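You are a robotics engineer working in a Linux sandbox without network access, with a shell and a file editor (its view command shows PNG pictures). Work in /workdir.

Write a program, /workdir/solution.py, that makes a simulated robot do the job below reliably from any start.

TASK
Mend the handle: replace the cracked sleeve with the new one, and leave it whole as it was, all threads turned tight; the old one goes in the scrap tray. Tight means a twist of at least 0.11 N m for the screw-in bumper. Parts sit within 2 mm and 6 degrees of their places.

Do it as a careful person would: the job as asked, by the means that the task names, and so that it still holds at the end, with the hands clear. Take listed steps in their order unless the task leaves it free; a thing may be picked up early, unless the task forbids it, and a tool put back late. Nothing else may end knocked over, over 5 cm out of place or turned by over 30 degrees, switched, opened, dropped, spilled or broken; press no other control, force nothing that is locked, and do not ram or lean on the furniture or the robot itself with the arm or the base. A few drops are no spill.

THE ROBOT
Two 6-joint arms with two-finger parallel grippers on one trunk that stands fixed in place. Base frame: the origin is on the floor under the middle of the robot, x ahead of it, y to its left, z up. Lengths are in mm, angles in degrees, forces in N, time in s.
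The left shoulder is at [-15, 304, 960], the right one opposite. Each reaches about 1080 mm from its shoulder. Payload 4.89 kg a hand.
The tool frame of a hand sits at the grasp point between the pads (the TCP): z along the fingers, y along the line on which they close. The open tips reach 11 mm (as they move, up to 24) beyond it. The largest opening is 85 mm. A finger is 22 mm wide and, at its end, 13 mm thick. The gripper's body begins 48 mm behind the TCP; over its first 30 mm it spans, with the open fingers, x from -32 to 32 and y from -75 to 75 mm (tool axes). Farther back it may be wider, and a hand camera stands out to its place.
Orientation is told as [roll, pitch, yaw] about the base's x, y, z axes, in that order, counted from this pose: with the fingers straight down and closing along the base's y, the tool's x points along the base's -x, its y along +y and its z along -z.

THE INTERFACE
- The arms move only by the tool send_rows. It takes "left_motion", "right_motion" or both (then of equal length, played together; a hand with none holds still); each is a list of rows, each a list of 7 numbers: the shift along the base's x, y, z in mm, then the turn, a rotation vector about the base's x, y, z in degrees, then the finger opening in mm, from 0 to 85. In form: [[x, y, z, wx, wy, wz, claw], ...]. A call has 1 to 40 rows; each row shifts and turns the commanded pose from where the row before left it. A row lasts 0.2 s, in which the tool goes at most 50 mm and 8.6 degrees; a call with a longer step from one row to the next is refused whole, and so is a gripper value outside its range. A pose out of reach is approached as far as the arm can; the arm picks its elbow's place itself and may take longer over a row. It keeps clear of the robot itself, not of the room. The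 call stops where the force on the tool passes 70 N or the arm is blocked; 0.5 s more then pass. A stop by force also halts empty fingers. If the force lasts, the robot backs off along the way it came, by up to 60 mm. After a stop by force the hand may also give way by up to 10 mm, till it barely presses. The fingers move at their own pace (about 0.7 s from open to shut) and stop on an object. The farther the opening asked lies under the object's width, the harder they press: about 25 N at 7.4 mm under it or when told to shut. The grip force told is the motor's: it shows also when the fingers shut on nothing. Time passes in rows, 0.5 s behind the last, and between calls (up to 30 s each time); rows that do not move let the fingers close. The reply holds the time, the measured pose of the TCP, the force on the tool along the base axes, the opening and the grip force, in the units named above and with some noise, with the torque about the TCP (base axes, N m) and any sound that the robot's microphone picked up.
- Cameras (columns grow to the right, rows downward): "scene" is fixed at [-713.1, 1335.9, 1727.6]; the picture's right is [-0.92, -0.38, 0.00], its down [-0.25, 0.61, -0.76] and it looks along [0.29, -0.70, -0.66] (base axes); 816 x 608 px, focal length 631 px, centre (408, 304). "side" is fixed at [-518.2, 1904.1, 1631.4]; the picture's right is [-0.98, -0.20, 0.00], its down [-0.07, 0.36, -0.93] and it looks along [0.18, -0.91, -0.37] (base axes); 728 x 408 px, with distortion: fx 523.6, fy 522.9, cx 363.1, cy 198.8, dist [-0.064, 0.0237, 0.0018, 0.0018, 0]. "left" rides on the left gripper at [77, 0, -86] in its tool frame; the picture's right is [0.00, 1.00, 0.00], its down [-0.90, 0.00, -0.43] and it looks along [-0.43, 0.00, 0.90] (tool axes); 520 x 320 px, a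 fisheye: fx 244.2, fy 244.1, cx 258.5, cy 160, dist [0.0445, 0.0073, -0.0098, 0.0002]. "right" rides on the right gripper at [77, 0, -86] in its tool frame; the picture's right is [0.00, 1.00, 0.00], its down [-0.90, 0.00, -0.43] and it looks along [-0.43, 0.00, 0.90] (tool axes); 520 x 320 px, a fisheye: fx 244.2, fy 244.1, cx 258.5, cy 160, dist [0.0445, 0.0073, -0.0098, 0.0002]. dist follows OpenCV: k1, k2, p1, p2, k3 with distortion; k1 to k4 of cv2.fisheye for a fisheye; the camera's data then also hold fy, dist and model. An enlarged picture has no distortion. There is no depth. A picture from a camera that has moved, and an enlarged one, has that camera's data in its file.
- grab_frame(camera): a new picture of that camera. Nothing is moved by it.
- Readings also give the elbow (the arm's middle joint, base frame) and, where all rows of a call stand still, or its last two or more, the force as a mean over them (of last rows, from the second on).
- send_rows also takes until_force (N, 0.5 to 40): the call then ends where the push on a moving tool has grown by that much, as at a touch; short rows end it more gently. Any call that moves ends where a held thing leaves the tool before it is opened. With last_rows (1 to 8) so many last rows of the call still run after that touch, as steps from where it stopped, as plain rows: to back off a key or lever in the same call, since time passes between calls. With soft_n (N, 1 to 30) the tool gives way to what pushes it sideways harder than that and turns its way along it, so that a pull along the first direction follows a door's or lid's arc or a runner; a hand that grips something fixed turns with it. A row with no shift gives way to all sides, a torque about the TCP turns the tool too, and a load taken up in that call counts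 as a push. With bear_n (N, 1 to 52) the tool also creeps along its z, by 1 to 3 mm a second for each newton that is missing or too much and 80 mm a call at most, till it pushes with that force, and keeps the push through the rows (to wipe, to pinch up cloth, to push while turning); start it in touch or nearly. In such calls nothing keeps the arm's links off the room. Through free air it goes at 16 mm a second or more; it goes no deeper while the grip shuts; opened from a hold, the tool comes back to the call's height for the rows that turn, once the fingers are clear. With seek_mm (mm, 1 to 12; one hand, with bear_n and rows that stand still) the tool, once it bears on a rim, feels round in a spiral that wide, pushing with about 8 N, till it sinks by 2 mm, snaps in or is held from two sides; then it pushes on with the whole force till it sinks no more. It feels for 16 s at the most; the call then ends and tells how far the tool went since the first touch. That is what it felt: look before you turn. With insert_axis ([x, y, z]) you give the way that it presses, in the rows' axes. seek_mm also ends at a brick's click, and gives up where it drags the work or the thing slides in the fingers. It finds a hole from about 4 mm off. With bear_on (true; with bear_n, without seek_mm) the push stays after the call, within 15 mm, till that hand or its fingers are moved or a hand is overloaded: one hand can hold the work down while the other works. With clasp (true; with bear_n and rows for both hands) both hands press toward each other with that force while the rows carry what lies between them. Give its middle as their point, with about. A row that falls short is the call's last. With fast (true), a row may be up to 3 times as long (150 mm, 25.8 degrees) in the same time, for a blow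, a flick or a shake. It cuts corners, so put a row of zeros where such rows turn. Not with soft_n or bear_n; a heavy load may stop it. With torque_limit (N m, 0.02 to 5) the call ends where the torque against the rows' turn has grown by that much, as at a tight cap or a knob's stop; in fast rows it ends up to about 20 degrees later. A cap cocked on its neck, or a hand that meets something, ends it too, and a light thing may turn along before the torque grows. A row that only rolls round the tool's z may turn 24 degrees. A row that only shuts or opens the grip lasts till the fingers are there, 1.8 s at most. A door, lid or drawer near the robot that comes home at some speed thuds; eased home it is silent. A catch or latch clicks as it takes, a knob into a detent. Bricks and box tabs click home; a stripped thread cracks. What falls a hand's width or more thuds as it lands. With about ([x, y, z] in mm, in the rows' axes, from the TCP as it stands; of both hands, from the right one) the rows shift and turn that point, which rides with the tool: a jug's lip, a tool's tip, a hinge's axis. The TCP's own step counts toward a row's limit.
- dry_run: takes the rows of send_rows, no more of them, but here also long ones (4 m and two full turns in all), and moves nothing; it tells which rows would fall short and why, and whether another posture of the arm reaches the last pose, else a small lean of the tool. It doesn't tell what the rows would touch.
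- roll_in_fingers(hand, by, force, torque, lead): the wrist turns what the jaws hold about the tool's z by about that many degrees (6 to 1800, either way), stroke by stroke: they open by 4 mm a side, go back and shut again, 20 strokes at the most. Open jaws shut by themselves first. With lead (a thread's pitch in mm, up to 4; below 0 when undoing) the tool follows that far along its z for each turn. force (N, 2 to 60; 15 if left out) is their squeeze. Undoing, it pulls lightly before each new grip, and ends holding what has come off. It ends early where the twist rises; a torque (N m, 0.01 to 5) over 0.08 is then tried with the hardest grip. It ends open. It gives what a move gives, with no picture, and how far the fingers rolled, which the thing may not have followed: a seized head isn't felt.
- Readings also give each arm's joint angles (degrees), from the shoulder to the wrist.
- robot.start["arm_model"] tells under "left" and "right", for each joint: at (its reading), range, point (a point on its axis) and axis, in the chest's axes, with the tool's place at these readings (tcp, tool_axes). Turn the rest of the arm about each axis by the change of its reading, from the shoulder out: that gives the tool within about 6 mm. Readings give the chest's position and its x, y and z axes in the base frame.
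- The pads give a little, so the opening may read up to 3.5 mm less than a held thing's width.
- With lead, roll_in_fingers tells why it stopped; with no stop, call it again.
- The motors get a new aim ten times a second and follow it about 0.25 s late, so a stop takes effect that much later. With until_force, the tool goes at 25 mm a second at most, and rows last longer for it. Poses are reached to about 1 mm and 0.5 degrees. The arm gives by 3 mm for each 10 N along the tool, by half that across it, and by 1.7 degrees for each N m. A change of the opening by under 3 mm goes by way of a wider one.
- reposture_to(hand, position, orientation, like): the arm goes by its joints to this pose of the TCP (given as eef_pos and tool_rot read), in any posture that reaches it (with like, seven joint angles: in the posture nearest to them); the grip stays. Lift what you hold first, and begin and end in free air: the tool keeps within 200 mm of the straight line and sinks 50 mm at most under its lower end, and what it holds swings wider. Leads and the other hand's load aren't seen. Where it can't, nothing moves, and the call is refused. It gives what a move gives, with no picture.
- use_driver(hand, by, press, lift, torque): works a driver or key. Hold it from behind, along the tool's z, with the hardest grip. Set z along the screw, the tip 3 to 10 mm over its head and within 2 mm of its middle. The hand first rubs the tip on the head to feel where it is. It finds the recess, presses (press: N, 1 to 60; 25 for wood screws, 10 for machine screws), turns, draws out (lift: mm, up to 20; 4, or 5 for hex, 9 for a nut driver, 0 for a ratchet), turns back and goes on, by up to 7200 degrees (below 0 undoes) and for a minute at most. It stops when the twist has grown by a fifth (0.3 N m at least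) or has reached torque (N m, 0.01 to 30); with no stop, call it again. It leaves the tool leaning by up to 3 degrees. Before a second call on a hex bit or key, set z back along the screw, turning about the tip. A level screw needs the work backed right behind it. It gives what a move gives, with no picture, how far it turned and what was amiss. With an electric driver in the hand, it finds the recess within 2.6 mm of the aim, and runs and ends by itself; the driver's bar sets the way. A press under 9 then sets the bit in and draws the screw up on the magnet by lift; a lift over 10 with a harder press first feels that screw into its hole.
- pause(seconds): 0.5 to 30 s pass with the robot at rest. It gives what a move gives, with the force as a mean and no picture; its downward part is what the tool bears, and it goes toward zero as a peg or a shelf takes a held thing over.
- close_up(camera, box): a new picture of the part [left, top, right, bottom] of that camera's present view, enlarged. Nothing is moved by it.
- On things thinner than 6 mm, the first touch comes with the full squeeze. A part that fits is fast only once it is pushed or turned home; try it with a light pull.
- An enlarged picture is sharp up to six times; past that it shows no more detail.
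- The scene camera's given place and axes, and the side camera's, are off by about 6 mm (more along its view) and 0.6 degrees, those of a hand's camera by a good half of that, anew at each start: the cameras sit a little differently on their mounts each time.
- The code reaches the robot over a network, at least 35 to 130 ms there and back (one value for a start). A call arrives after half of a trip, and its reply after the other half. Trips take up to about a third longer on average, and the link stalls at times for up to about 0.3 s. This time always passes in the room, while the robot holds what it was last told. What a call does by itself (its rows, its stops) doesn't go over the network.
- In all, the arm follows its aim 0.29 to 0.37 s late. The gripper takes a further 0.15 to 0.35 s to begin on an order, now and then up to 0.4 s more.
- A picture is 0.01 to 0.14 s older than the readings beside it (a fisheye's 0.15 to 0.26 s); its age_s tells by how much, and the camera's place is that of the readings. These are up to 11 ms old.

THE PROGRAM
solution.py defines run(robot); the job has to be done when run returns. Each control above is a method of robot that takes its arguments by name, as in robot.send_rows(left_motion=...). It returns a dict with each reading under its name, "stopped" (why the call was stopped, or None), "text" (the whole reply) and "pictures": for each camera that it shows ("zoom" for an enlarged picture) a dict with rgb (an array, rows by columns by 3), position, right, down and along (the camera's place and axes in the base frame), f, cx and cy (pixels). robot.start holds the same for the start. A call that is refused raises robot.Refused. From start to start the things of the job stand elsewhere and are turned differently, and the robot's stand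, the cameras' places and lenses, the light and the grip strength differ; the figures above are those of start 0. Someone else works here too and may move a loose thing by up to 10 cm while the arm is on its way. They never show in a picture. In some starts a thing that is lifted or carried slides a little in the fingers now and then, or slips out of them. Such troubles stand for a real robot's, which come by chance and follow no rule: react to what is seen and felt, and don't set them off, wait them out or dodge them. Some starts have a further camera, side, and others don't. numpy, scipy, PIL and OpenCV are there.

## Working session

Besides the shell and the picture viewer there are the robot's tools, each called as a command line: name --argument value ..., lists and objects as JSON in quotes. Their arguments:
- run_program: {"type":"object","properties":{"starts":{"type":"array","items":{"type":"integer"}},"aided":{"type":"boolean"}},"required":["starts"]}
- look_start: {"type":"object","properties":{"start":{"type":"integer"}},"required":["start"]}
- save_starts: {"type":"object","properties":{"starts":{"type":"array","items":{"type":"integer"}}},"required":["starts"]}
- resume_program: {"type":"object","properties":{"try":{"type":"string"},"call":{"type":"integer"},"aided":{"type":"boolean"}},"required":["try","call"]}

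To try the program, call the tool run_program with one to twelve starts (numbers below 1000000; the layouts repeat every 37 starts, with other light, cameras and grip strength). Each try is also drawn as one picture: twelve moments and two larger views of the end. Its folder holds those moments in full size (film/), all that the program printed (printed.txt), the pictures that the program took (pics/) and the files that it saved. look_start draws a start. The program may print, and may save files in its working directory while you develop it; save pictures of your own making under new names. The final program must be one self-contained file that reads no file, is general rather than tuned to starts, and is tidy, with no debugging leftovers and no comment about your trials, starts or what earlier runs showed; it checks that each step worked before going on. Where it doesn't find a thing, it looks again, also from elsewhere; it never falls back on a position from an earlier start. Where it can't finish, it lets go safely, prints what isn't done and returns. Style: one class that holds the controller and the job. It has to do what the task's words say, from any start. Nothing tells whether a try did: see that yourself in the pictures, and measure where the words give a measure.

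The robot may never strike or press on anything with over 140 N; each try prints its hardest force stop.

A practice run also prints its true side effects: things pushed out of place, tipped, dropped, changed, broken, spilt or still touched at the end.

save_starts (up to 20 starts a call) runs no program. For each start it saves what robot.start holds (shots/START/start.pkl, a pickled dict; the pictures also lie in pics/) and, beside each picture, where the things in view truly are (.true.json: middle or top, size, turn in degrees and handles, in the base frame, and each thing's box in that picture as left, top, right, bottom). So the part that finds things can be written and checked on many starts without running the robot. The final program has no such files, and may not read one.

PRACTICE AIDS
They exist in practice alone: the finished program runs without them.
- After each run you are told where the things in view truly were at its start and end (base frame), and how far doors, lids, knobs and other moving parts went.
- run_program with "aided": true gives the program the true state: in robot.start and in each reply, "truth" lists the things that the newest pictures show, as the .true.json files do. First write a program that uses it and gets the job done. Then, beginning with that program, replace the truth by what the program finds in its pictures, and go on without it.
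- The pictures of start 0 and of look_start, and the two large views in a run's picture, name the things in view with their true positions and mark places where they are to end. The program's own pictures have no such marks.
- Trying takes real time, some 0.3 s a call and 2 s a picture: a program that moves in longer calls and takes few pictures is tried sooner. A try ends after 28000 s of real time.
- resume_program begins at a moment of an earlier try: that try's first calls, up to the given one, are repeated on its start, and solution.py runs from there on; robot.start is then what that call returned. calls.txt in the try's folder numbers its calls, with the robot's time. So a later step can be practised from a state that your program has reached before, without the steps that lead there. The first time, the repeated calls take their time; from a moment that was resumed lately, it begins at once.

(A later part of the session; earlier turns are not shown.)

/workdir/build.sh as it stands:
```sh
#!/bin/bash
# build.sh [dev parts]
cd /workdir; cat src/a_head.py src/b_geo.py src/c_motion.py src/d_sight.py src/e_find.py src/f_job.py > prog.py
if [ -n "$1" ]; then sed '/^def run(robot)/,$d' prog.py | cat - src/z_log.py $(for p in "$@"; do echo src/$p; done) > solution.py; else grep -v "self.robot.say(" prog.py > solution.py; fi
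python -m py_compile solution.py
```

```bash
cd /workdir && ./build.sh && wc -l solution.py && cmp solution.py old/solution_027.py; grep -n "say(" solution.py | head; sed -n 1,330p solution.py
```

```text
1280 solution.py
"""Replaces the cracked sleeve of a clamped handle.

Lengths are in mm, angles in degrees. A thing's pose is [x, y, z, heading, lean], a hand's is
[x, y, z, yaw, tilt]. A shape is a list of solids: boxes (colour, low corner, high corner) and
tubes (colour, low end, high end, radius, bore). A pile is a tuple of part names, lowest first.
"""
import contextlib
import itertools
from types import SimpleNamespace

import numpy as np
from scipy.ndimage import map_coordinates, maximum_filter, uniform_filter
from scipy.optimize import least_squares
from scipy.sparse.csgraph import dijkstra
from scipy.spatial.distance import cdist
from scipy.spatial.transform import Rotation

UP = np.array([0.0, 0.0, 1.0])
FINGERS_DOWN = np.diag([-1.0, 1.0, -1.0])
X, Y, Z, HEADING = np.eye(5)[:4]
TILTS = np.arange(-60, 61, 5)
BARRED = 1000

RINGS = ("black", "red")
STACK = (*RINGS, "cap", "bumper")
MENDED = ("new", *STACK)
PILES = [("old",), ("new",)] + [STACK[first:last] for first in range(4) for last in range(first + 1, 5)]
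NAME = {"old": "cracked sleeve", "new": "new sleeve", "black": "stitch ring", "red": "trim ring",
        "cap": "butt cap", "bumper": "bumper"}
COLOUR = {"old": "brown", "new": "purple", "black": "stitch", "red": "red", "cap": "cream", "bumper": "black"}
LENGTH = {"old": 64, "new": 64, "black": 6, "red": 4, "cap": 25, "bumper": 14}
SCREW, THREAD, PITCH, STITCHES = 36, 9.5, 1.5, 16

# The bench's frame has its origin on the mat under the handle, x toward the leaflet and y to the left.
BENCH_HEIGHT = 740.0
SEAT, CAP_SEAT, TENON_TOP, HEAD_SEAT = 46, 120, 139, 145
MATS = [("blue", (-222, -242, -1), (155, 120, 0)), ("green", (-222, 135, -1), (155, 480, 0))]
BENCH_TOP = [("wood", (-235, -338, -20), (130, 480, -1)), ("wood", (130, -338, -20), (380, 480, -1))]
FLOOR = [("stitch", (-4000, -4000, -741), (4000, 4000, -740))]
BACKDROP = MATS + BENCH_TOP + FLOOR
LEAFLET = [("cream", (0, -225, 0), (30, 235, 308))]
OTHER_WORK = [("any", (-167, 153, 0), (-93, 487, 90)), ("any", (-12, 258, 0), (67, 382, 90))]
CLAMP = [("wood", (-30, -56, 0), (30, 56, 30)), ("any", (-37, -50, 8), (-30, 50, 22))]
TRAY = [("yellow", (-49, -59, 0), (49, 59, 4)),
        ("yellow", (-50, -60, 0), (-47, 60, 28)), ("yellow", (47, -60, 0), (50, 60, 28)),
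        ("yellow", (-50, -60, 0), (50, -57, 28)), ("yellow", (-50, 57, 0), (50, 60, 28))]
VIEWPOINTS = [(-90, -60, 0), (40, -120, 60), (-60, 60, -90), (-120, -160, 150), (60, 60, -150)]  # x, y, yaw

# A tone is (log R/G, log B/G, log brightness). The palette has means and spreads relative to the blue mat.
MAT_TONE = np.array([-0.44, 0.31, 4.45])
PALETTE = [("blue", (0.00, 0.00, -0.03), (0.05, 0.04, 0.26)),
           ("blue", (0.01, 0.07, -1.10), (0.06, 0.06, 0.35)),
           ("blue", (0.12, -0.04, 0.00), (0.04, 0.03, 0.30)),
           ("green", (-0.11, -0.64, 0.03), (0.18, 0.04, 0.17)),
           ("wood", (0.62, -0.61, 0.41), (0.03, 0.04, 0.17)),
           ("wood", (0.67, -0.71, 0.12), (0.03, 0.04, 0.26)),
           ("wood", (0.46, -0.75, -0.52), (0.12, 0.11, 0.21)),
           ("yellow", (0.59, -1.01, 0.20), (0.03, 0.12, 0.26)),
           ("yellow", (0.67, -1.30, -0.26), (0.05, 0.15, 0.31)),
           ("purple", (0.88, -0.12, -0.37), (0.10, 0.11, 0.43)),
           ("purple", (1.05, 0.07, -0.39), (0.07, 0.07, 0.23)),
           ("purple", (0.89, 0.17, -1.01), (0.29, 0.06, 0.37)),
           ("brown", (0.70, -0.53, -0.42), (0.04, 0.06, 0.42)),
           ("brown", (0.78, -0.68, -0.52), (0.03, 0.07, 0.24)),
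           ("brown", (0.83, -0.93, -0.84), (0.04, 0.14, 0.36)),
           ("brown", (0.68, -0.42, -1.05), (0.06, 0.07, 0.30)),
           ("cream", (0.48, -0.41, 0.46), (0.03, 0.04, 0.31)),
           ("cream", (0.38, -0.26, -0.22), (0.05, 0.03, 0.18)),
           ("cream", (0.52, -0.50, -0.34), (0.03, 0.05, 0.27)),
           ("black", (0.46, -0.35, -0.59), (0.04, 0.04, 0.27)),
           ("black", (0.48, -0.32, -1.37), (0.05, 0.07, 0.37)),
           ("red", (1.02, -0.37, 0.05), (0.18, 0.04, 0.33)),
           ("red", (1.39, -0.25, -0.72), (0.28, 0.09, 0.32)),
           ("stitch", (0.25, -0.11, -0.25), (0.06, 0.06, 0.35))]
COLOURS = ["blue", "green", "wood", "yellow", "purple", "brown", "cream", "black", "red", "stitch", "any"]
ANY = COLOURS.index("any")


class HandleMender:
    class Mishap(Exception):
        """A step went wrong; the job goes on after a new look."""

    class Stuck(Exception):
        """The job can't go on."""

    def __init__(self, robot):
        self.robot = robot
        self.state = robot.start
        self.hand = None
        self.gap = 85
        self.camera_error = np.zeros(6)
        self.things = {}
        self.cluttered = []
        self.load = None
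        self.bench = None
        self.measured = False
        self.mishaps, self.doubtful = 0, False
        self.seated = None
        self.fitted, self.undone, self.tight = ("old", *STACK), 0.0, False

    # ---- shapes
    @staticmethod
    def frame(heading, lean=0.0):
        angles = np.stack(np.broadcast_arrays(-np.asarray(lean, float), np.asarray(heading, float)), -1)
        return Rotation.from_euler("yz", angles, degrees=True).as_matrix()

    def local(self, points, pose):
        return (np.asarray(points, float) - pose[:3]) @ self.frame(*pose[3:])

    def on_bench(self, points):
        return np.asarray(points, float) @ self.frame(*self.bench[3:]).T + self.bench[:3]

    def note(self, key, shape, pose, strewn=False):
        self.things[key] = SimpleNamespace(shape=shape, pose=np.array(pose, float), strewn=strewn)

    @staticmethod
    def part_shape(name, low):
        high, colour = low + LENGTH[name], COLOUR[name]
        if name == "cap":
            return [(colour, low, high - 2, 15.5, 9.5), (colour, high - 6, high, 14.7, 5.7)]
        if name == "bumper":
            return [(colour, low, high - 2.5, 12.4, 0), (colour, low, high, 11.5, 0), ("any", low - SCREW, low, 4, 0)]
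        return [(colour, low, high, 15.5, 9.5)]

    @staticmethod
    def length(pile):
        """The length of a pile's body; a bumper counts only where it is alone."""
        return sum(LENGTH[name] for name in pile if name != "bumper") or LENGTH["bumper"]

    def pile_shape(self, pile, standing=False):
        """A pile about the middle of its body. Where it stands, the screw's tip props the bumper up in the cap."""
        shape = []
        low = foot = -self.length(pile) / 2
        for name in pile:
            propped = standing and name == "bumper" and "cap" in pile
            shape += self.part_shape(name, foot + SCREW if propped else low)
            low += LENGTH[name]
        return shape

    def handle_shape(self, parts, undone=0.0):
        shape, low = [("any", 30, SEAT, 15.5, 0), ("wood", SEAT, TENON_TOP - 1, 9, 4.5)], SEAT
        for name in parts:
            low = {"cap": CAP_SEAT, "bumper": HEAD_SEAT + undone}.get(name, low)
            shape += self.part_shape(name, low)
            low += LENGTH[name]
        return shape

    @staticmethod
    def side_lean(pile):
        """The lean at which a pile lies; the bumper rests on its head's rim and its screw's tip."""
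        return 77 if pile == ("bumper",) else 90

    def rest_height(self, pile, lean):
        """How high the middle of a pile is over what it rests on."""
        cos, sin = np.cos(np.radians(lean)), abs(np.sin(np.radians(lean)))
        return max(max(-low * cos, -high * cos) + radius * sin
                   for _, low, high, radius, _ in self.pile_shape(pile, cos > 0.9))

    def in_tray(self, points):
        tray = self.things.get("tray")
        return bool(tray) and np.all(np.abs(self.local(points, tray.pose)[..., :2]) < (47, 57), -1)

    def floor_under(self, points):
        on_clamp = np.all(np.abs(self.local(points, self.bench)[..., :2]) < (30, 56), -1)
        return BENCH_HEIGHT + 30 * on_clamp + 4 * self.in_tray(points)

    # ---- the arm and the room round it
    def attitude(self, yaw, tilt):
        return self.frame(yaw, tilt) @ FINGERS_DOWN

    @staticmethod
    def tip_reach(gap):
        return 23.6 - 57 + np.sqrt(57 ** 2 - (gap / 2 - 6.2) ** 2)

    def tool(self, hand=None, state=None):
        hand, state = hand or self.hand, state or self.state
        turn = Rotation.from_euler("xyz", state[hand + "_tool_rot"], degrees=True)
        return np.array(state[hand + "_eef_pos"], float), turn.as_matrix() @ FINGERS_DOWN

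    def arm_base(self, hand):
        return np.add(self.robot.start["chest position"], self.robot.start["arm_model"][hand]["point"][0])

    def arm_balls(self, hand, tcp, axes):
        """For N tool poses: centres and radii of balls round the links, and the slack to the arm's limits."""
        side = 1.0 if hand == "right" else -1.0
        base, along = self.arm_base(hand), axes[:, :, 2]
        wrist = tcp - 242 * along
        flat = (wrist - base)[:, :2]
        span = np.maximum(np.linalg.norm(flat, axis=1), 135)
        heading = np.arctan2(flat[:, 1], flat[:, 0]) - side * np.arcsin(134 / span)
        out = np.stack([np.cos(heading), np.sin(heading), 0 * heading], 1)
        across = side * np.cross(UP, out)
        link = side * np.cross(along, across)
        bend = np.linalg.norm(link, axis=1)
        link /= np.maximum(bend, 1e-6)[:, None]
        knuckle = wrist - 100 * link
        forearm_end = knuckle - 134 * across
        chord = forearm_end - base
        length = np.linalg.norm(chord, axis=1)
        rise = np.arctan2(chord[:, 2], np.sum(chord * out, 1))
        rise += np.arccos(np.clip((425 ** 2 + length ** 2 - 392 ** 2) / (850 * length), -1, 1))
        elbow = base + 425 * (np.cos(rise)[:, None] * out + np.sin(rise)[:, None] * UP)
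        roll = np.degrees(np.arctan2(-np.sum(axes[:, :, 1] * link, 1), -np.sum(axes[:, :, 0] * link, 1)))
        slack = np.min([800 - length, length - 200, 200 * (bend - 0.5), 3 * (168 - np.abs(roll))], 0)
        links = [(base + 138 * across, elbow + 138 * across, [58] * 6),
                 (elbow + 27 * across, elbow + 140 * across, [60] * 3),
                 (elbow + 7 * across, forearm_end + 7 * across, [64, 63, 58, 52, 46, 44, 46, 54, 64, 66, 66, 64]),
                 (forearm_end - 13 * across, knuckle, [48] * 4),
                 (knuckle - 20 * link, wrist + 10 * link, [48] * 4),
                 (wrist - 25 * along, tcp - 115 * along, [44] * 5)]
        centres = np.concatenate([np.linspace(a, b, len(radii), axis=1) for a, b, radii in links], 1)
        return centres, np.concatenate([radii for _, _, radii in links]), slack

    def hand_balls(self, gap):
        """Rows of centre (in the tool's frame) and radius that cover fingers, body and camera."""
        tip, half = self.tip_reach(gap), gap / 2
        balls = [(x, s * (half + 6.5), tip - 6.5 - z, 6.5) for s in (-1, 1) for x in (-5.5, 5.5) for z in (0, 11, 22)]
        balls += [(x, s * (half + y), tip - z, 12) for s in (-1, 1) for x in (-7, 7) for y, z in ((14, 42), (24, 50))]
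        balls += [(x, s * y, -66, 17) for s in (-1, 1) for x in (-16, 16) for y in (10, 35, 58)]
        balls += [(0, -22, -95, 40), (0, 22, -95, 40), (84, -10, -99, 22), (84, 10, -99, 22), (55, 0, -115, 24)]
        return np.array(balls)

    @staticmethod
    def box_distance(points, low, high):
        over = np.maximum(np.subtract(low, points), points - np.array(high))
        return np.linalg.norm(np.maximum(over, 0), axis=-1) + np.minimum(over.max(-1), 0)

    def room_distance(self, points):
        """Distance from rack post, rack and wall, less a berth for each."""
        q = self.local(points, self.bench)
        return np.min([self.box_distance(q, (-425, -900, -900), (-325, -220, 2000)) - 10,
                       self.box_distance(q, (-2000, -900, -900), (-325, -295, 2000)) - 12,
                       380 - q[..., 0]], 0)

    def thing_distance(self, points, skip=()):
        """Distance from the things on the bench, the tray's floor aside."""
        gaps = np.full(points.shape[:-1], 200.0)
        near = points[..., 2] < BENCH_HEIGHT + 350
        for key, thing in self.things.items():
            if key not in skip:
                q = self.local(points[near], thing.pose)
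                section = np.c_[np.hypot(q[:, 0], q[:, 1]), q[:, 2]]
                for _, low, high, *radii in thing.shape[key == "tray":]:
                    box = (section, (-99, low), (radii[0], high)) if radii else (q, low, high)
                    gaps[near] = np.minimum(gaps[near], self.box_distance(*box))
        return gaps

    def clearance(self, poses, gap, skip=()):
        """Free room round arm, hand and load at N poses; below 0 won't do."""
        poses = np.atleast_2d(poses)
        axes = self.attitude(poses[:, 3], poses[:, 4])
        arm, arm_radii, slack = self.arm_balls(self.hand, poses[:, :3], axes)
        hand = self.hand_balls(gap)
        if self.load:
            along = np.linspace(10 - self.rest_height(self.load.pile, 0), self.rest_height(self.load.pile, 180) - 10, 4)
            axis = FINGERS_DOWN @ self.frame(0, self.load.lean)[:, 2]
            hand = np.vstack([hand, np.c_[self.load.offset + np.outer(along, axis), [16] * 4]])
        balls = np.concatenate([arm, poses[:, None, :3] + np.einsum("nij,kj->nki", axes, hand[:, :3])], 1)
        radii = np.r_[arm_radii, hand[:, 3]]
        idle = cdist(balls.reshape(-1, 3), self.idle_balls[:, :3]) - self.idle_balls[:, 3]
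        over_mat = np.where(radii > 16, balls[..., 2] - BENCH_HEIGHT, 200)  # fingers and load may go down to it
        berth = np.where(radii < 7, -1, 3)  # the finger tips go slowly and may come nearer
        free = np.min([self.room_distance(balls), self.thing_distance(balls, skip) - berth, over_mat,
                       idle.min(1).reshape(len(poses), -1) - 20], 0)
        return np.minimum((free - radii).min(1), 4 * slack)

    def around(self, point, offset=(0, 0, 0), tilts=TILTS):
        """Hand poses, tilt by tilt, that bring an offset in the tool's frame to a point."""
        yaw, tilt = (grid.ravel() for grid in np.meshgrid(self.ahead + np.arange(-165, 166, 15), tilts))
        return np.c_[point - self.attitude(yaw, tilt) @ np.asarray(offset, float), yaw, tilt]

    def costs(self, poses, gap, skip=(), rises=(0,), yaw=0.0, tilt=0.0, per_yaw=0.03):
        """Low for poses near a yaw (from ahead) and tilt that have room, also when raised; BARRED without room."""
        free = np.min([self.clearance(poses + rise * Z, gap, skip) for rise in rises], 0)
        turned = np.abs(poses[:, 4] - tilt) + per_yaw * np.abs(poses[:, 3] - self.ahead - yaw)
        return turned + 2 * np.maximum(14 - free, 0) + BARRED * (free < 0)

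    def best(self, poses, *arguments, **wishes):
        costs = self.costs(poses, *arguments, **wishes)
        if costs.min() >= BARRED:
            raise self.Mishap("there is no room for the hand")
        return poses[np.argmin(costs)]

    def route(self, start, goal):
        """The corners of a short way for the hand, with as much room to spare as can be had."""
        spots = [start[:2], goal[:2], *self.on_bench([(-340, 30, 0), (-90, 25, 0), (-20, 100, 0)])[:, :2]]
        heights = [start[2], goal[2], *(BENCH_HEIGHT + np.array([110, 170, 230, 290]))]
        turns = [start[3:], goal[3:], (start[3], 0), (goal[3], 0)]
        stations = [[*spot, height, *turn] for spot in spots for height in heights for turn in turns]
        nodes = np.vstack([start, goal, np.unique(np.round(stations), axis=0)])
        room = self.clearance(nodes, self.gap)
        legs = {}

        def passable(poses, free, margin):
            ramps = room[:2] + 0.15 * cdist(poses[:, :3], nodes[:2, :3])
            return free > np.minimum(ramps.min(1), margin) - 2

        for margin in (17, 10, 4, min(2, *room[:2])):
            usable = passable(nodes, room, margin)
            lengths = (cdist(nodes, nodes) + 15) * np.outer(usable, usable)
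            while (previous := dijkstra(lengths, indices=1, return_predecessors=True)[1])[0] >= 0:
                way = [0]
                while way[-1] != 1:
                    way.append(previous[way[-1]])
                for a, b in zip(way, way[1:]):
                    if (a, b) not in legs:
                        path = self.sample(nodes[[a, b]], 12)
                        legs[a, b] = path, self.clearance(path, self.gap)
                    if not passable(*legs[a, b], margin).all():
                        lengths[a, b] = lengths[b, a] = 0
                        break
                else:
                    return nodes[way[1:]]
        raise self.Mishap("there is no free way for the arm")

    @staticmethod
    def sample(corners, step):
        path = [corners[0]]
        for a, b in zip(corners, corners[1:]):
            count = int(np.ceil(max(np.linalg.norm(b[:3] - a[:3]) / step, np.hypot(*(b[3:] - a[3:])) / 7.5)))
            path += list(np.linspace(a, b, count + 1)[1:])

    def choose_arm(self):
        self.hand, idle = sorted(("left", "right"), key=lambda h: np.linalg.norm(self.arm_base(h) - self.bench[:3]))
        tcp, axes = self.tool(idle)
        arm, arm_radii, _ = self.arm_balls(idle, tcp[None], axes[None])
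        hand = self.hand_balls(85)[::3]
        self.idle_balls = np.vstack([np.c_[arm[0], arm_radii], np.c_[tcp + hand[:, :3] @ axes.T, hand[:, 3] + 10]])
        reach = self.bench[:3] - self.arm_base(self.hand)
```

```bash
cd /workdir && sed -n 330,680p solution.py
```

```text
        reach = self.bench[:3] - self.arm_base(self.hand)
        self.ahead = np.degrees(np.arctan2(reach[1], reach[0])) - (11 if self.hand == "right" else -11)
        self.aim, self.aim_axes = self.tool()

    # ---- motion
    def reading(self, name):
        return self.state[f"{self.hand}_{name}"]

    def wrapped(self, yaw):
        return self.ahead + (yaw - self.ahead + 180) % 360 - 180

    def pose(self):
        """The pose that the hand was last sent to."""
        closing, along = self.aim_axes[:, 1], self.aim_axes[:, 2]
        yaw = np.degrees(np.arctan2(-closing[0], closing[1]))
        tilt = np.degrees(np.arctan2(along @ np.cross(closing, UP), -along[2]))
        return np.array([*self.aim, self.wrapped(yaw), tilt])

    def send(self, steps, rest=2, **options):
        """Run steps [shift, turn] and rest; True if the touch or twist asked for ended them."""
        rows = [[*map(float, step), float(self.gap)] for step in [*steps, *np.zeros((rest, 6))]]
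        self.state = self.robot.send_rows(**{self.hand + "_motion": rows}, **options)
        stopped = self.state["stopped"]
        if stopped or "bear_n" in options:
            self.aim, self.aim_axes = self.tool()
        else:
            for step in steps:
                self.aim = self.aim + step[:3]
                self.aim_axes = Rotation.from_rotvec(step[3:], degrees=True).as_matrix() @ self.aim_axes
            if np.linalg.norm(self.reading("contact_force")) < 3:
                self.aim = self.aim + 0.3 * (self.tool()[0] - self.aim)
        if stopped and (not options or "left the tool" in stopped or "blocked" in stopped):
            raise self.Mishap(stopped)
        if self.load and "thud" in str(self.state.get("heard")):
            raise self.Mishap("something fell")
        return bool(stopped)

    def follow(self, corners, step=35, **options):
        path = self.sample(np.vstack([self.pose(), corners]), step)
        path = path[1:] if len(path) > 1 else path
        axes = np.concatenate([self.aim_axes[None], self.attitude(path[:, 3], path[:, 4])])
        turns = Rotation.from_matrix(axes[1:] @ axes[:-1].transpose(0, 2, 1)).as_rotvec(degrees=True)
        steps = np.c_[np.diff(np.vstack([self.aim, path[:, :3]]), axis=0), turns]
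        return any(self.send(steps[first:first + 38], **options) for first in range(0, len(steps), 38))

    def travel(self, goal):
        self.follow(self.route(self.pose(), goal))
        if np.linalg.norm(self.tool()[0] - goal[:3]) > 8:
            raise self.Mishap("the hand fell short of its goal")

    def feel(self, goal, force):
        """Go slowly to a pose; True if the hand met this force on the way."""
        return self.follow(goal, 3, until_force=force)

    def settle(self, goal, side=1.5, height=1.2):
        """Go to a pose close by, again and again till the hand reads near enough."""
        for _ in range(8):
            miss = self.tool()[0] - goal[:3]
            if np.hypot(*miss[:2]) < side and abs(miss[2]) < height:
                break
            self.follow(goal, 10)

    def spin(self, by, rise=0.0, **options):
        count = int(abs(by) // 23.5) + 1
        return self.send(np.tile([0, 0, rise / count, 0, 0, by / count], (count, 1)), 1, **options)

    def set_gap(self, gap):
        self.gap = gap
        self.send([])

    def open_wide(self):
        if self.gap < 85:
            self.set_gap(85)

    @staticmethod
    def width(pile):
        return 26 if pile == ("bumper",) else 31

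    def holds(self, pile):
        return -3 < self.reading("finger_gap") - self.width(pile) < 2.5 and self.reading("grip_force") > 8

    def grip(self, pile):
        self.set_gap(self.width(pile) - 9)
        for _ in range(3):
            if self.holds(pile):
                return
            self.send([])
        raise self.Mishap(f"the fingers didn't close on the {NAME[pile[0]]}")

    # ---- pictures
    @staticmethod
    def tone(rgb):
        logs = np.log(np.asarray(rgb, np.float32) + 6)
        return np.stack([logs[..., 0] - logs[..., 1], logs[..., 2] - logs[..., 1], logs.mean(-1)], -1)

    def gripper_shape(self, gap):
        tip, half = self.tip_reach(gap), gap / 2
        boxes = [("any", (-13, half, -30), (13, half + 16, tip + 1)), ("any", (-21, half, -70), (21, 80, tip - 34))]
        return boxes + [("any", (x0, -y1, z0), (x1, -y0, z1)) for _, (x0, y0, z0), (x1, y1, z1) in boxes]

    def view(self, picture, hand=None):
        """A picture made ready for measuring: its camera, its mat colour, and the gripper that is in its way."""
        tones, mat = self.tone(picture["rgb"][::3, ::3]).reshape(-1, 3), MAT_TONE
        for radius in (0.17, 0.1):
            near = np.linalg.norm(tones[:, :2] - mat[:2], axis=1) < radius
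            mat = np.median(tones[near], 0) if near.sum() > 100 else mat
        view = SimpleNamespace(picture=picture, mat=mat, tool_axes=np.zeros((3, 3)), blocks=[])
        if hand:
            tcp, view.tool_axes = self.tool(hand)
            view.blocks.append((self.gripper_shape(self.state[hand + "_finger_gap"]), tcp, view.tool_axes))
        return self.mounted(view, self.camera_error)

    @staticmethod
    def mounted(view, error):
        """Give a view its camera's place and axes, put right by a shift and turn in the tool's frame."""
        picture = view.picture
        view.origin = picture["position"] + view.tool_axes @ error[:3]
        view.axes = Rotation.from_rotvec(view.tool_axes @ error[3:], degrees=True).as_matrix() @ np.transpose(
            [picture["right"], picture["down"], picture["along"]])
        return view

    def wide_view(self, camera):
        picture = self.robot.grab_frame(camera=camera)["pictures"][camera]
        return self.view(picture, camera if camera in ("left", "right") else None)

    def close_view(self, point, radius):
        """An enlarged view of a ball through the hand's camera."""
        first = self.view(self.robot.start["pictures"][self.hand])
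        (tcp, axes), (first_tcp, first_axes) = self.tool(), self.tool(state=self.robot.start)
        point = first_tcp + first_axes @ ((point - tcp) @ axes)
        height, width = first.picture["rgb"].shape[:2]
        size = int(min(2.1 * radius * first.picture["f"] / np.linalg.norm(point - first.origin), height))
        corner = np.clip(np.subtract(self.project(first, point), size / 2), 0, (width - size, height - size))
        left, top = map(int, corner)
        reply = self.robot.close_up(camera=self.hand, box=[left, top, left + size, top + size])
        return self.view(reply["pictures"]["zoom"], self.hand)

    @staticmethod
    def project(view, points):
        picture = view.picture
        x, y, z = np.moveaxis((points - view.origin) @ view.axes, -1, 0)
        k = picture.get("dist")
        if picture.get("model") == "fisheye":
            radius = np.hypot(x, y) + 1e-9
            angle = np.arctan2(radius, z)
            scale = np.where(angle < 1.02, angle * np.polyval([*k[::-1], 1], angle ** 2), 9) / radius
        else:
            scale = 1 / np.maximum(z, 1e-6)
            if k is not None:
                square = np.minimum((x * x + y * y) * scale ** 2, 1)
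                scale = scale * (1 + k[0] * square + k[1] * square ** 2)
        return picture["cx"] + picture["f"] * x * scale, picture["cy"] + picture.get("fy", picture["f"]) * y * scale

    def tones_at(self, view, points):
        """The tones, relative to the mat's, that a picture shows at N points; NaN beyond its edge."""
        rgb, (column, row) = view.picture["rgb"], self.project(view, points)
        shown = [map_coordinates(rgb[..., c], [row, column], float, order=1, cval=np.nan) for c in range(3)]
        return self.tone(np.transpose(shown)) - view.mat

    def beliefs(self, view, points):
        """For N points: how likely the picture shows each of COLOURS there; NaN beyond its edge."""
        kinds, means, spreads = zip(*PALETTE)
        likely = (1 + np.sum(((self.tones_at(view, points)[:, None] - means) / spreads) ** 2, 2) / 8) ** -5.5
        counts = [[kind == colour or colour == "stitch" and kind in ("black", "cream") for colour in COLOURS]
                  for kind in kinds]
        return likely @ counts / (likely.sum(1, keepdims=True) + 3e-4)

    def ring_credit(self, view, shape, pose):
        """Rings are too thin to tell by their area: this credits those of a shape that show their red or stitches."""
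        axes, credit = self.frame(*pose[3:]), 0
        x, y, _ = (view.origin - pose[:3]) @ axes
        turn = np.radians(np.linspace(-40, 40, 36))
        arc = 15.5 * np.c_[np.cos(turn + np.arctan2(y, x)), np.sin(turn + np.arctan2(y, x)), 0 * turn]
        for colour, low, high, *_ in shape:
            if colour in ("red", "stitch"):
                lines = [pose[:3] + (arc + z * UP) @ axes.T for z in (low + high) / 2 + np.linspace(-2, 2, 5)]
                if colour == "red":
                    shown = any(np.median(self.beliefs(view, line)[:, COLOURS.index("red")]) > 0.5 for line in lines)
                else:
                    bright = np.array([self.tones_at(view, line)[:, 2] for line in lines])
                    bright -= bright.mean(1, keepdims=True)
                    shown = np.any(2 * np.abs(bright @ np.exp(1j * STITCHES * turn)) / len(turn) > 0.35)
                credit += 150 if shown else -600
        return credit

    @staticmethod
    def cast(shape, places, axes, origin, rays):
        """Range and colour at which N rays meet a shape in each of K poses."""
        start = np.einsum("ki,kij->jk", origin - places, axes)[..., None].astype(np.float32)
        way = np.moveaxis(rays @ axes + 1e-7, -1, 0).astype(np.float32)
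        flat = way[0] ** 2 + way[1] ** 2
        nearest = -(start[0] * way[0] + start[1] * way[1]) / flat
        miss = (start[0] * way[1] - start[1] * way[0]) ** 2 / flat

        def slab(k, low, high):
            a, b = (low - start[k]) / way[k], (high - start[k]) / way[k]
            return np.minimum(a, b), np.maximum(a, b)

        def barrel(radius):
            half = np.where(miss < radius ** 2, np.sqrt(np.abs(radius ** 2 - miss) / flat), -1)
            return nearest - half, nearest + half

        ranges, colours = np.full(flat.shape, np.inf, np.float32), np.full(flat.shape, -1)
        for colour, low, high, *radii in shape:
            spans = [slab(2, low, high), barrel(radii[0])] if radii else [slab(k, low[k], high[k]) for k in range(3)]
            enter, leave = np.max([s[0] for s in spans], 0), np.min([s[1] for s in spans], 0)
            if radii and radii[1]:
                first, last = barrel(radii[1])
                enter = np.where((first < enter) & (enter < last), last, enter)
            hit = (enter < leave) & (enter > 0) & (enter < ranges)
            ranges[hit], colours[hit] = enter[hit], COLOURS.index(colour)
        return ranges, colours

    def rays_to(self, view, points, skip=()):
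        """Rays to N points, each with the range of the first known thing on it, and a vote for each of COLOURS:
        from 1 to -1 as the picture shows that colour or the known thing's."""
        rays = (points - view.origin) / np.linalg.norm(points - view.origin, axis=1, keepdims=True)
        known = [(thing.shape + BACKDROP * (key == "fixtures"), thing.pose[:3], self.frame(*thing.pose[3:]))
                 for key, thing in self.things.items() if key not in skip]
        limit, behind = np.full(len(rays), np.inf), np.full(len(rays), ANY)
        for shape, place, axes in view.blocks + known:
            (ranges,), (colours,) = self.cast(shape, place[None], axes[None], view.origin, rays)
            limit, behind = np.minimum(limit, ranges), np.where(ranges < limit, colours, behind)
        beliefs = self.beliefs(view, points)
        against = np.take_along_axis(beliefs, behind[:, None], 1)
        beliefs[:, ANY] = 0.5
        votes = beliefs - np.where(behind[:, None] == ANY, 1 - beliefs, against)
        return SimpleNamespace(origin=view.origin, rays=rays, limit=limit, votes=np.nan_to_num(votes))

    def bundle(self, view, centre, radius, count, skip=()):
        """Evenly spread rays through a ball."""
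        index = np.arange(count) + 0.5
        across = np.linalg.svd([centre - view.origin])[2][1:]
        disc = radius * np.sqrt(index / count)[:, None] * np.c_[np.cos(2.39996 * index), np.sin(2.39996 * index)]
        bundle = self.rays_to(view, centre + disc @ across, skip)
        bundle.view, bundle.share = view, np.pi * radius ** 2 / count
        return bundle

    def seeds(self, views, colour, grid, size, count):
        """The middles of the likeliest patches of a colour, this many cells wide, on a grid of points."""
        points, total, weight = grid.reshape(-1, 3), 0, 0.5
        for view in views:
            seen = self.rays_to(view, points)
            votes = seen.votes[:, COLOURS.index(colour)]
            telling = (votes != 0) & (seen.limit > np.linalg.norm(points - view.origin, axis=1))
            total, weight = total + telling * np.maximum(votes, 0), weight + telling
        score = uniform_filter((total / weight).reshape(grid.shape[:2]), size, mode="constant")
        score = np.where(score == maximum_filter(score, size + 2), score, 0).ravel()
        return [points[k] for k in np.argsort(-score)[:count] if score[k] > 0.04]

    def match(self, shape, poses, bundles):
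        """For K poses: the shape's area that agrees with the pictures less that which doesn't, and all in view."""
        poses = np.atleast_2d(poses)
        axes, gain, area = self.frame(poses[:, 3], poses[:, 4]), 0, 1e-6
        for bundle in bundles:
            ranges, colours = self.cast(shape, poses[:, :3], axes, bundle.origin, bundle.rays)
            votes = bundle.votes[np.arange(len(bundle.rays)), colours] * (ranges < bundle.limit)
            gain = gain + bundle.share * votes.sum(1)
            area = area + bundle.share * np.count_nonzero(votes, axis=1)
        return gain, area

    def fit(self, shape, starts, steps, bundles, halvings=3):
        """Climb from the best of some poses by ever smaller steps; gives pose, gain, area and quality (up to 1)."""
        moves = sorted(itertools.product((0, -1, 1), repeat=len(steps)), key=np.count_nonzero) @ np.array(steps)
        starts = np.atleast_2d(starts)
        gains = [self.match(shape, some, bundles)[0] for some in np.array_split(starts, len(starts) // 40 + 1)]
        pose = starts[np.argmax(np.concatenate(gains))]
        for _ in range(20):
            gain, area = self.match(shape, pose + moves, bundles)
            best = np.argmax(gain)
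            pose = pose + moves[best]
            if best == 0:
                moves, halvings = moves / 2, halvings - 1
                if halvings < 0:
                    break
        return SimpleNamespace(pose=pose, gain=gain[best], area=area[best], quality=gain[best] / area[best])

    # ---- finding things
    @staticmethod
    def grid(xs, ys, z):
        return np.stack(np.broadcast_arrays(xs[:, None], ys, float(z)), -1)

    def fit_bench(self, views, starts, step):
        middle = np.mean(starts, 0)[:3]
        bundles = [self.bundle(view, middle, 450, 6000, skip=self.things) for view in views]
        shape = MATS + BENCH_TOP[:1] + OTHER_WORK + CLAMP + self.handle_shape(self.fitted)
        return self.fit(shape, starts, [step * X, step * Y, step / 5 * HEADING], bundles)

    def note_handle(self):
        self.note("fixtures", CLAMP + OTHER_WORK, self.bench)
        self.note("handle", self.handle_shape(self.fitted, self.undone), self.bench)

    def leaflet_pose(self, x, y=-110):
        return np.r_[self.on_bench([x, y, 0]), self.bench[3], -30]

    def note_leaflets(self, view):
        """Measure how near the handle's leaflet stands, and note it and its neighbour with a berth."""
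        others = self.things.keys() - {"fixtures", "handle"}
        bundles = [self.bundle(view, self.on_bench([160, -110, 0]), 170, 6000, skip=others)]
        away = self.leaflet_pose(1) - self.leaflet_pose(0)
        found = self.fit(LEAFLET, [self.leaflet_pose(x) for x in range(60, 260, 15)], [8 * away, 3 * HEADING], bundles)
        self.note("leaflet", LEAFLET, found.pose - 6 * away if found.quality > 0.3 else self.leaflet_pose(90))
        self.note("other leaflet", LEAFLET, self.leaflet_pose(180, 335))

    def find_bench(self):
        """Find the blue mat roughly, from afar; the hands turn on the spot where their cameras must help."""
        cameras = self.robot.start["pictures"]
        views = [self.view(cameras[name], name if name in ("left", "right") else None) for name in cameras]
        grid = self.grid(np.arange(-200, 1300, 20), np.arange(-1200, 1200, 20), BENCH_HEIGHT)
        for turn in (0, 90, -180):
            if turn:
                rows = [[0, 0, 0, 0, 0, turn / 12, self.gap]] * 12 + [[0] * 6 + [self.gap]] * 2
                self.state = self.robot.send_rows(left_motion=rows, right_motion=rows)
                views += [self.wide_view(name) for name in cameras]
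            for seed in self.seeds(views, "blue", grid, 15, 3):
                starts = [[*(seed + self.frame(heading) @ (33 + x, 61 + y, 0)), heading, 0]
                          for heading in range(-180, 180, 15) for x in (-50, 0, 50) for y in (-50, 0, 50)]
                found = self.fit_bench(views, starts, 24)
                if found.quality > 0.15:
                    self.bench = found.pose
                    return self.note_handle()
        raise self.Stuck("the mat with the handle is not to be seen")

    def overview(self, x, y, yaw, height=270):
        """A wide view from high over a point of the bench."""
        self.open_wide()
        poses = [self.around(self.on_bench([x * share, y * share, height]), tilts=[0, 10, 20]) for share in (1, 0.6, 0)]
        poses = np.vstack(poses)
        costs = self.costs(poses, self.gap, yaw=yaw) + 0.15 * np.linalg.norm(poses[:, :3] - poses[0, :3], axis=1)
        self.travel(poses[np.argmin(costs)])
        return self.wide_view(self.hand)

    def look_at(self, point, radius, away=90, yaw=0, tilt=20):
        """An enlarged view of a ball, from a pose in which the fingers point at it."""
        self.travel(self.best(self.around(point, (0, 0, away), range(0, 31, 10)), self.gap, yaw=yaw, tilt=tilt))
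        return self.close_view(point, radius)

    def measure_handle(self):
        """Find the handle's axis from several sides, and with it how the camera really sits on the hand."""
        wide = self.overview(-60, -30, 0)
        found = self.fit_bench([wide], [self.bench], 12)
        if found.quality < 0.4:
            raise self.Mishap("the mat isn't where it seemed to be")
        self.bench = found.pose
        self.note_handle()
        self.note_leaflets(wide)
        mark, shape = 125 * UP, self.handle_shape(self.fitted)
        views = [self.look_at(self.bench[:3] + mark, 62, away, yaw, tilt)
                 for away, yaw, tilt in ((70, 0, 30), (110, 90, 0), (110, -90, 0), (62, -150, 0))]
        for step in (4, 1):
            fits = [self.fit(shape, self.bench, [step * X, step * Y],
```

```bash
cd /workdir && sed -n 680,980p solution.py
```

```text
            fits = [self.fit(shape, self.bench, [step * X, step * Y],
                             [self.bundle(view, self.bench[:3] + mark, 58, 12000, ["handle"])]) for view in views]
            pixels = [self.project(view, fit.pose[:3] + mark) for view, fit in zip(views, fits)]

            def misses(guess):
                point = np.r_[guess[:2], BENCH_HEIGHT] + mark
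                seen = [self.project(self.mounted(view, guess[2:]), point) for view in views]
                return np.r_[np.subtract(seen, pixels).ravel() / 2, guess[2:] / (2.5, 2.5, 3, 0.25, 0.25, 0.25)]

            solution = least_squares(misses, np.r_[self.bench[:2], self.camera_error])
            self.bench[:2], self.camera_error = solution.x[:2], solution.x[2:]
            misses(solution.x)
        self.note_handle()
        self.note_leaflets(self.mounted(wide, self.camera_error))
        self.measured = True

    def piles(self):
        return [key for key in self.things if isinstance(key, tuple)]

    def pile_with(self, name):
        return next((pile for pile in self.piles() if name in pile), None)

    def unseen(self):
        """The parts whose place isn't known, those that would lie on top first."""
        return [name for name in ("new", "old", "cap", "bumper", "red", "black")
                if name not in self.fitted and not self.pile_with(name)]

    def new_side(self):
        """A yaw to look from, another after each mishap."""
        return (0, 50, -50, 100, -100)[self.mishaps % 5]

    def inspect_handle(self):
        """See which parts are on the handle, and how far the bumper stands off its seat."""
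        self.open_wide()
        middle = self.bench[:3] + 116 * UP
        view = self.look_at(middle, 72, 84, self.new_side())
        bundles = [self.bundle(view, middle, 70, 16000, skip=["handle"])]

        def gain(parts, undone, pose=self.bench):
            shape = self.handle_shape(parts, undone)
            return self.match(shape, pose, bundles)[0][0] + self.ring_credit(view, shape, pose)

        choices = [(parts, undone) for count in range(6) for parts in itertools.combinations(LENGTH, count)
                   for undone in (0, 5, 10, 20, 30)[:5 if "bumper" in parts else 1] if parts[:2] != ("old", "new")]
        parts, undone = max(choices, key=lambda choice: gain(*choice))
        found = self.fit(self.handle_shape(parts, undone), self.bench, [0.5 * X, 0.5 * Y], bundles, 1)
        if "bumper" in parts:
            undone = max(undone + np.arange(-5, 5.1, 0.25), key=lambda lift: gain(parts, lift, found.pose))
            self.seated = undone if self.seated is None else self.seated
            undone -= self.seated
        elif "cap" in parts and not self.pile_with("bumper") and self.bumper_askew():
            parts, undone = (*parts, "bumper"), 30
        self.fitted, self.undone = parts, undone
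        self.note_handle()
        for pile in self.piles():
            if not set(pile).isdisjoint(parts):
                del self.things[pile]

    def bumper_askew(self):
        """Whether the bumper stands on the tenon's top, beside its hole."""
        head = self.bench[:3] + (TENON_TOP + SCREW + 5) * UP
        bundles = [self.bundle(self.look_at(head, 45, 80, self.new_side()), head, 43, 4000)]
        tip = self.bench[:3] + TENON_TOP * UP
        poses = [[*tip, heading, lean] for heading in range(0, 360, 30) for lean in (8, 18)]
        gain, area = self.match(self.part_shape("bumper", SCREW)[:2], np.array(poses), bundles)
        return np.any((gain > 0.5 * area) & (area > 200))

    def fit_tray(self, view, near, headings):
        bundles = [self.bundle(view, near[:3], 125, 4000, skip=["tray"])]
        starts = [[*near[:2], BENCH_HEIGHT, heading, 0] for heading in headings]
        return self.fit(TRAY, starts, [8 * X, 8 * Y, 8 * HEADING], bundles)

    def load_pose(self):
        tcp, axes = self.tool()
        return np.r_[tcp + axes @ self.load.offset, self.pose()[3:] + (0, self.load.lean)]

    def check_hold(self):
        if not self.holds(self.load.pile):
            raise self.Mishap(f"the {NAME[self.load.pile[0]]} slipped out of the fingers")

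    def check_load(self):
        """Make sure that the load is still held; and, if it is long enough to slide far, that it hasn't."""
        self.check_hold()
        pile, pose = self.load.pile, self.load_pose()
        if self.length(pile) >= LENGTH["cap"]:
            middle = pose[:3] - 8 * UP
            bundles = [self.bundle(self.close_view(middle, 55), middle, 53, 5000)]
            found = self.fit(self.pile_shape(pile), pose - np.outer(range(0, 33, 3), Z), [1.5 * Z], bundles, 1)
            if found.pose[2] < pose[2] - 12 and found.quality > 0.4:
                self.load.offset += (found.pose - pose)[:3] @ self.tool()[1]
                self.follow(self.pose() + pose - found.pose, 12)
                raise self.Mishap(f"the {NAME[pile[0]]} has slid in the fingers")

    def check_tray(self):
        """With the load over the tray: make sure that the tray is still there."""
        view, tray, load = self.wide_view(self.hand), self.things["tray"].pose, self.load_pose()
        view.blocks.append((self.pile_shape(self.load.pile), load[:3], self.frame(*load[3:])))
        found = self.fit_tray(view, tray, [tray[3]])
        if np.linalg.norm(found.pose[:2] - tray[:2]) > 15 or found.quality < 0.2:
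            del self.things["tray"]
            raise self.Mishap("the tray isn't where it was")

    def check_spot(self, spot):
        """With the load over a spot of the mat: make sure that nothing lies there."""
        view, load = self.close_view(spot, 45), self.load_pose()
        hidden = [("any", -self.rest_height(self.load.pile, 0) - 12, 50, 21, 0)]
        view.blocks.append((hidden, load[:3], self.frame(*load[3:])))
        gain, area = self.match([("any", 0, 5, 34, 0)], np.r_[spot, 0, 0], [self.bundle(view, spot, 43, 3000)])
        if gain + area / 2 > 100 and len(self.cluttered) < 4:
            self.cluttered.append(spot)
            raise self.Mishap("something lies where the load was to go")

    def check_pile(self, pile):
        """With the hand over a pile: measure its place anew; gives how far that is from the known one."""
        thing = self.things[pile]
        bundles = [self.bundle(self.close_view(thing.pose[:3], 52), thing.pose[:3], 50, 10000, [pile])]
        found = self.fit(thing.shape, thing.pose, [2 * X, 2 * Y, 4 * HEADING][:2 + bool(thing.pose[4] % 180)], bundles)
        if found.quality < 0.3:
            del self.things[pile]
            raise self.Mishap(f"the {NAME[pile[0]]} isn't where it was")
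        thing.pose, shift = found.pose, found.pose - thing.pose
        return shift

    def resting_fits(self, pile, near, bundles):
        """The best fit for each way in which a pile can stand or lie near a point."""
        lopsided = "cap" in pile or "bumper" in pile
        toppled = [self.side_lean(pile), 180][:1 + lopsided] if len(pile) == 1 or pile[0] == "cap" else []
        propped = [25] if pile == ("cap", "bumper") else []  # on the cap's rim and the screw's tip
        for lean in [0] + toppled + propped:
            shape, lying = self.pile_shape(pile, lean == 0), bool(lean % 180)
            spots = [near[:3] + (x, y, 0) for x in (-10, 0, 10) for y in (-10, 0, 10)]
            starts = [[*spot[:2], self.floor_under(spot) + self.rest_height(pile, lean), heading, lean]
                      for spot in spots for heading in range(0, 180 * (1 + lopsided) if lying else 1, 30)]
            found = self.fit(shape, starts, [4 * X, 4 * Y, 12 * HEADING][:2 + lying], bundles)
            found.pile, found.shape = pile, shape
            yield found

    def examine(self, name, guess):
        """Look at what may be a part from two sides, and note it with all that is piled with it; gives the views."""
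        point, views = guess.pose[:3], []
        self.note("candidate", guess.shape, guess.pose)
        with contextlib.suppress(self.Mishap):
            for turn in (-50, 50):
                views.append(self.look_at(point, 62, yaw=self.new_side() + turn))
        del self.things["candidate"]
        if views:
            bundles = [self.bundle(view, point, 60, 5000) for view in views]
            piles = [pile for pile in PILES if name in pile and set(pile) <= set(self.unseen())]
            fits = [found for pile in piles for found in self.resting_fits(pile, guess.pose, bundles)]
            found = max(fits, key=lambda found: found.gain)
            convincing = found.quality > 0.42 and found.area > 300 + 22 * self.length(found.pile) or found.gain > 1200
            if convincing and np.linalg.norm(found.pose[:3] - point) < 28:
                self.note(found.pile, found.shape, found.pose, strewn=True)
        return views

    def verify_things(self, view):
        """Forget the tray or a loose part if a view shows that it has gone from its place."""
        for key in [key for key in ("tray", *self.piles()) if key in self.things]:
            thing = self.things[key]
            bundles = [self.bundle(view, thing.pose[:3], 90, 4000, skip=[key])]
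            found = self.fit(thing.shape, thing.pose, [2 * X, 2 * Y], bundles, 1)
            if found.area > 300 and found.quality < 0 or np.linalg.norm(found.pose - thing.pose) > 10:
                del self.things[key]

    def find_tray(self, view, grid):
        for seed in self.seeds([view], "yellow", grid, 25, 1):
            found = self.fit_tray(view, seed, range(0, 180, 15))
            if found.quality > 0.2:
                x, y, _ = self.local(found.pose[:3], self.bench)
                found = self.fit_tray(self.overview(x, y, self.new_side(), 210), found.pose, range(0, 180, 15))
                if found.quality > 0.3 and found.area > 5000:
                    self.note("tray", TRAY, found.pose)

    def find_part(self, name, views, grid):
        """Examine the places where some views may show a part, the likeliest first; the new views are added."""
        guesses, examined = [], []
        for seed in self.seeds(views, COLOUR[name], grid, 7, 4):
            bundles = [self.bundle(view, seed, 60, 2000) for view in views]
            guesses.append(max(self.resting_fits((name,), seed, bundles), key=lambda found: found.gain))
        for guess in sorted(guesses, key=lambda guess: -guess.gain):
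            fresh = all(np.linalg.norm(guess.pose[:3] - point) > 20 for point in examined)
            if name in self.unseen() and fresh and guess.quality > 0.25 and guess.area > 150:
                views += self.examine(name, guess)
                examined.append(guess.pose[:3])

    def take_stock(self):
        """Check that tray and loose parts are where they were, and look for those that aren't.
        After mishaps have begun to repeat, the small parts are found anew."""
        for pile in self.piles():
            if self.doubtful and pile[0] in STACK:
                del self.things[pile]
        self.cluttered, self.doubtful = [], False
        grid = self.on_bench(self.grid(np.arange(-228, 233, 4), np.arange(-325, 260, 4), 0))
        grid[..., 2] = self.floor_under(grid) + 6
        for viewpoint in VIEWPOINTS:
            views = [self.overview(*viewpoint)]
            self.verify_things(views[0])
            if "tray" not in self.things:
                self.find_tray(views[0], grid)
            for name in self.unseen():
                if name in self.unseen():
                    self.find_part(name, views, grid)
            if "tray" in self.things and not self.unseen():
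                return
        missing = [NAME[name] for name in self.unseen()] + ["scrap tray"]
        raise self.Mishap(f"the {missing[0]} is not to be seen")

    # ---- handling
    def grasps(self, pile, pose, floor):
        """Hand poses that would hold a pile with the finger tips down at a floor; and its lean as seen by each."""
        lying = bool(pose[4] % 180)
        thin = pile[0] in RINGS and not lying
        point = pose[:3] + (20 * UP if self.length(pile) > 60 and not lying else 0)
        poses = self.around(point, tilts=[0, *range(15, 36, 5), *range(-35, -14, 5)] if thin else TILTS)
        if lying:
            poses[:, 3] = self.wrapped(pose[3] + 180 * (np.arange(len(poses)) % 2))
            poses = np.unique(poses, axis=0)
        yaw, tilt = np.radians(poses[:, 3:].T)
        aside = 6 * np.sign(tilt) * thin  # only the lower corner of a tilted finger gets at a ring
        room = point[2] - floor - (11 - np.abs(aside)) * np.abs(np.sin(tilt))
        offsets = np.c_[aside, 0 * aside, np.maximum(self.tip_reach(31) - room / np.cos(tilt), 0)]
        poses[:, :3] -= np.einsum("nij,nj->ni", self.attitude(poses[:, 3], poses[:, 4]), offsets)
        return poses, pose[4] * (np.sign(np.cos(yaw - np.radians(pose[3]))) if lying else np.ones(len(poses)))

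    def plan_grasp(self, pile, pose, floor, target, leans, skip):
        """A grasp from which a pile can be put at a target with one of these leans: pose, lean in hand, new lean."""
        poses, seen = self.grasps(pile, pose, floor)
        gap = self.width(pile) + 16
        landing = self.costs(self.around(target), gap, [pile, "handle"] if self.on_axis(target) else [pile], (0, 60))
        turns = (np.subtract.outer(leans, seen) + 180) % 360 - 180
        costs = self.costs(poses, gap, skip, (0, 30, 60))
        costs = costs + np.interp(poses[:, 4] + turns, TILTS, landing.reshape(len(TILTS), -1).min(1), BARRED, BARRED)
        turn, grasp = np.unravel_index(np.argmin(costs), costs.shape)
        if costs[turn, grasp] >= BARRED:
            return None
        return poses[grasp], seen[grasp] - poses[grasp, 4], seen[grasp] + turns[turn, grasp]

    def on_axis(self, point):
        return np.linalg.norm(point[:2] - self.bench[:2]) < 8

    def close_on(self, pile, grasp, spare=16):
        self.set_gap(self.width(pile) + spare)
        if self.aim[2] > grasp[2] + 6 and self.feel(grasp + 3 * Z, 8):
            raise self.Mishap(f"the fingers met something on their way to the {NAME[pile[0]]}")
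        self.settle(grasp, 1.5, 0.9)
        self.grip(pile)

    def lift(self, pile, pose, grasp, lean, clear):
        """Go down on a pile, grip it and raise it by the height that frees it."""
        self.close_on(pile, grasp)
        tcp, axes = self.tool()
        self.load = SimpleNamespace(pile=pile, offset=(pose[:3] - tcp) @ axes * (1, 0, 1), lean=lean)
        if self.feel(grasp + 20 * Z, 15):
            raise self.Mishap(f"the {NAME[pile[0]]} won't lift")
        self.follow(grasp + clear * Z, 12)
        self.check_load()

    def cross_turn(self, pile, grasp):
        """A turn that brings the hand across an upright grasp of a standing pile; 0 if there is no room for one."""
        for turn in (90, -90, 65, -65) if abs(grasp[4]) < 1 else ():
            sweep = self.sample(np.array([grasp, grasp + turn * HEADING]) + 50 * Z, 10)
            if self.costs(np.vstack([sweep, sweep[-1] - 25 * Z, sweep[-1] - 50 * Z]), 58, [pile]).max() < BARRED:
                return turn
        return 0

    def square_up(self, pile, grasp, turn):
        """Squeeze a pile across the way of its grasp, to bring its parts in line; gives how far that moved it."""
        self.follow(grasp + turn * HEADING + 50 * Z)
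        self.close_on(pile, grasp + turn * HEADING, 27)
        tcp, axes = self.tool()
        shift = np.r_[axes[:, 1] * (axes[:, 1] @ (tcp - grasp[:3])), 0, 0]
        self.set_gap(58)
        self.follow([self.pose() + 50 * Z, grasp + shift + 50 * Z], 15)
        return shift

    def pick_up(self, pile, target, leans):
        """Pick up a loose pile so that it can be put at a target; gives its lean there, None if that can't be."""
        for _ in range(3):
            pose, strewn = self.things[pile].pose, self.things[pile].strewn
            floor = pose[2] - self.rest_height(pile, pose[4]) + (0.3 if pile[0] in RINGS else 1.5)
            plan = self.plan_grasp(pile, pose, floor, target, leans, [pile])
            if plan is None:
                return None
            grasp, lean, new_lean = plan
            stacked = pile[0] in RINGS and len(pile) > 1
            turn = self.cross_turn(pile, grasp) if stacked else 0
            if stacked and strewn and not turn and self.on_axis(target):
                return None
            over = grasp + 55 * Z
            if np.linalg.norm(self.pose() - over) > 12:
                self.set_gap(65)
                self.travel(over)
            shift = self.check_pile(pile)
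            if np.linalg.norm(shift) < 8:
                self.cluttered.append(self.things.pop(pile).pose[:3])
                if turn:
                    shift = shift + self.square_up(pile, grasp + shift, turn)
                self.lift(pile, pose + shift, grasp + shift, lean, 45)
                return new_lean
        raise self.Mishap(f"the {NAME[pile[0]]} isn't where it was")
```

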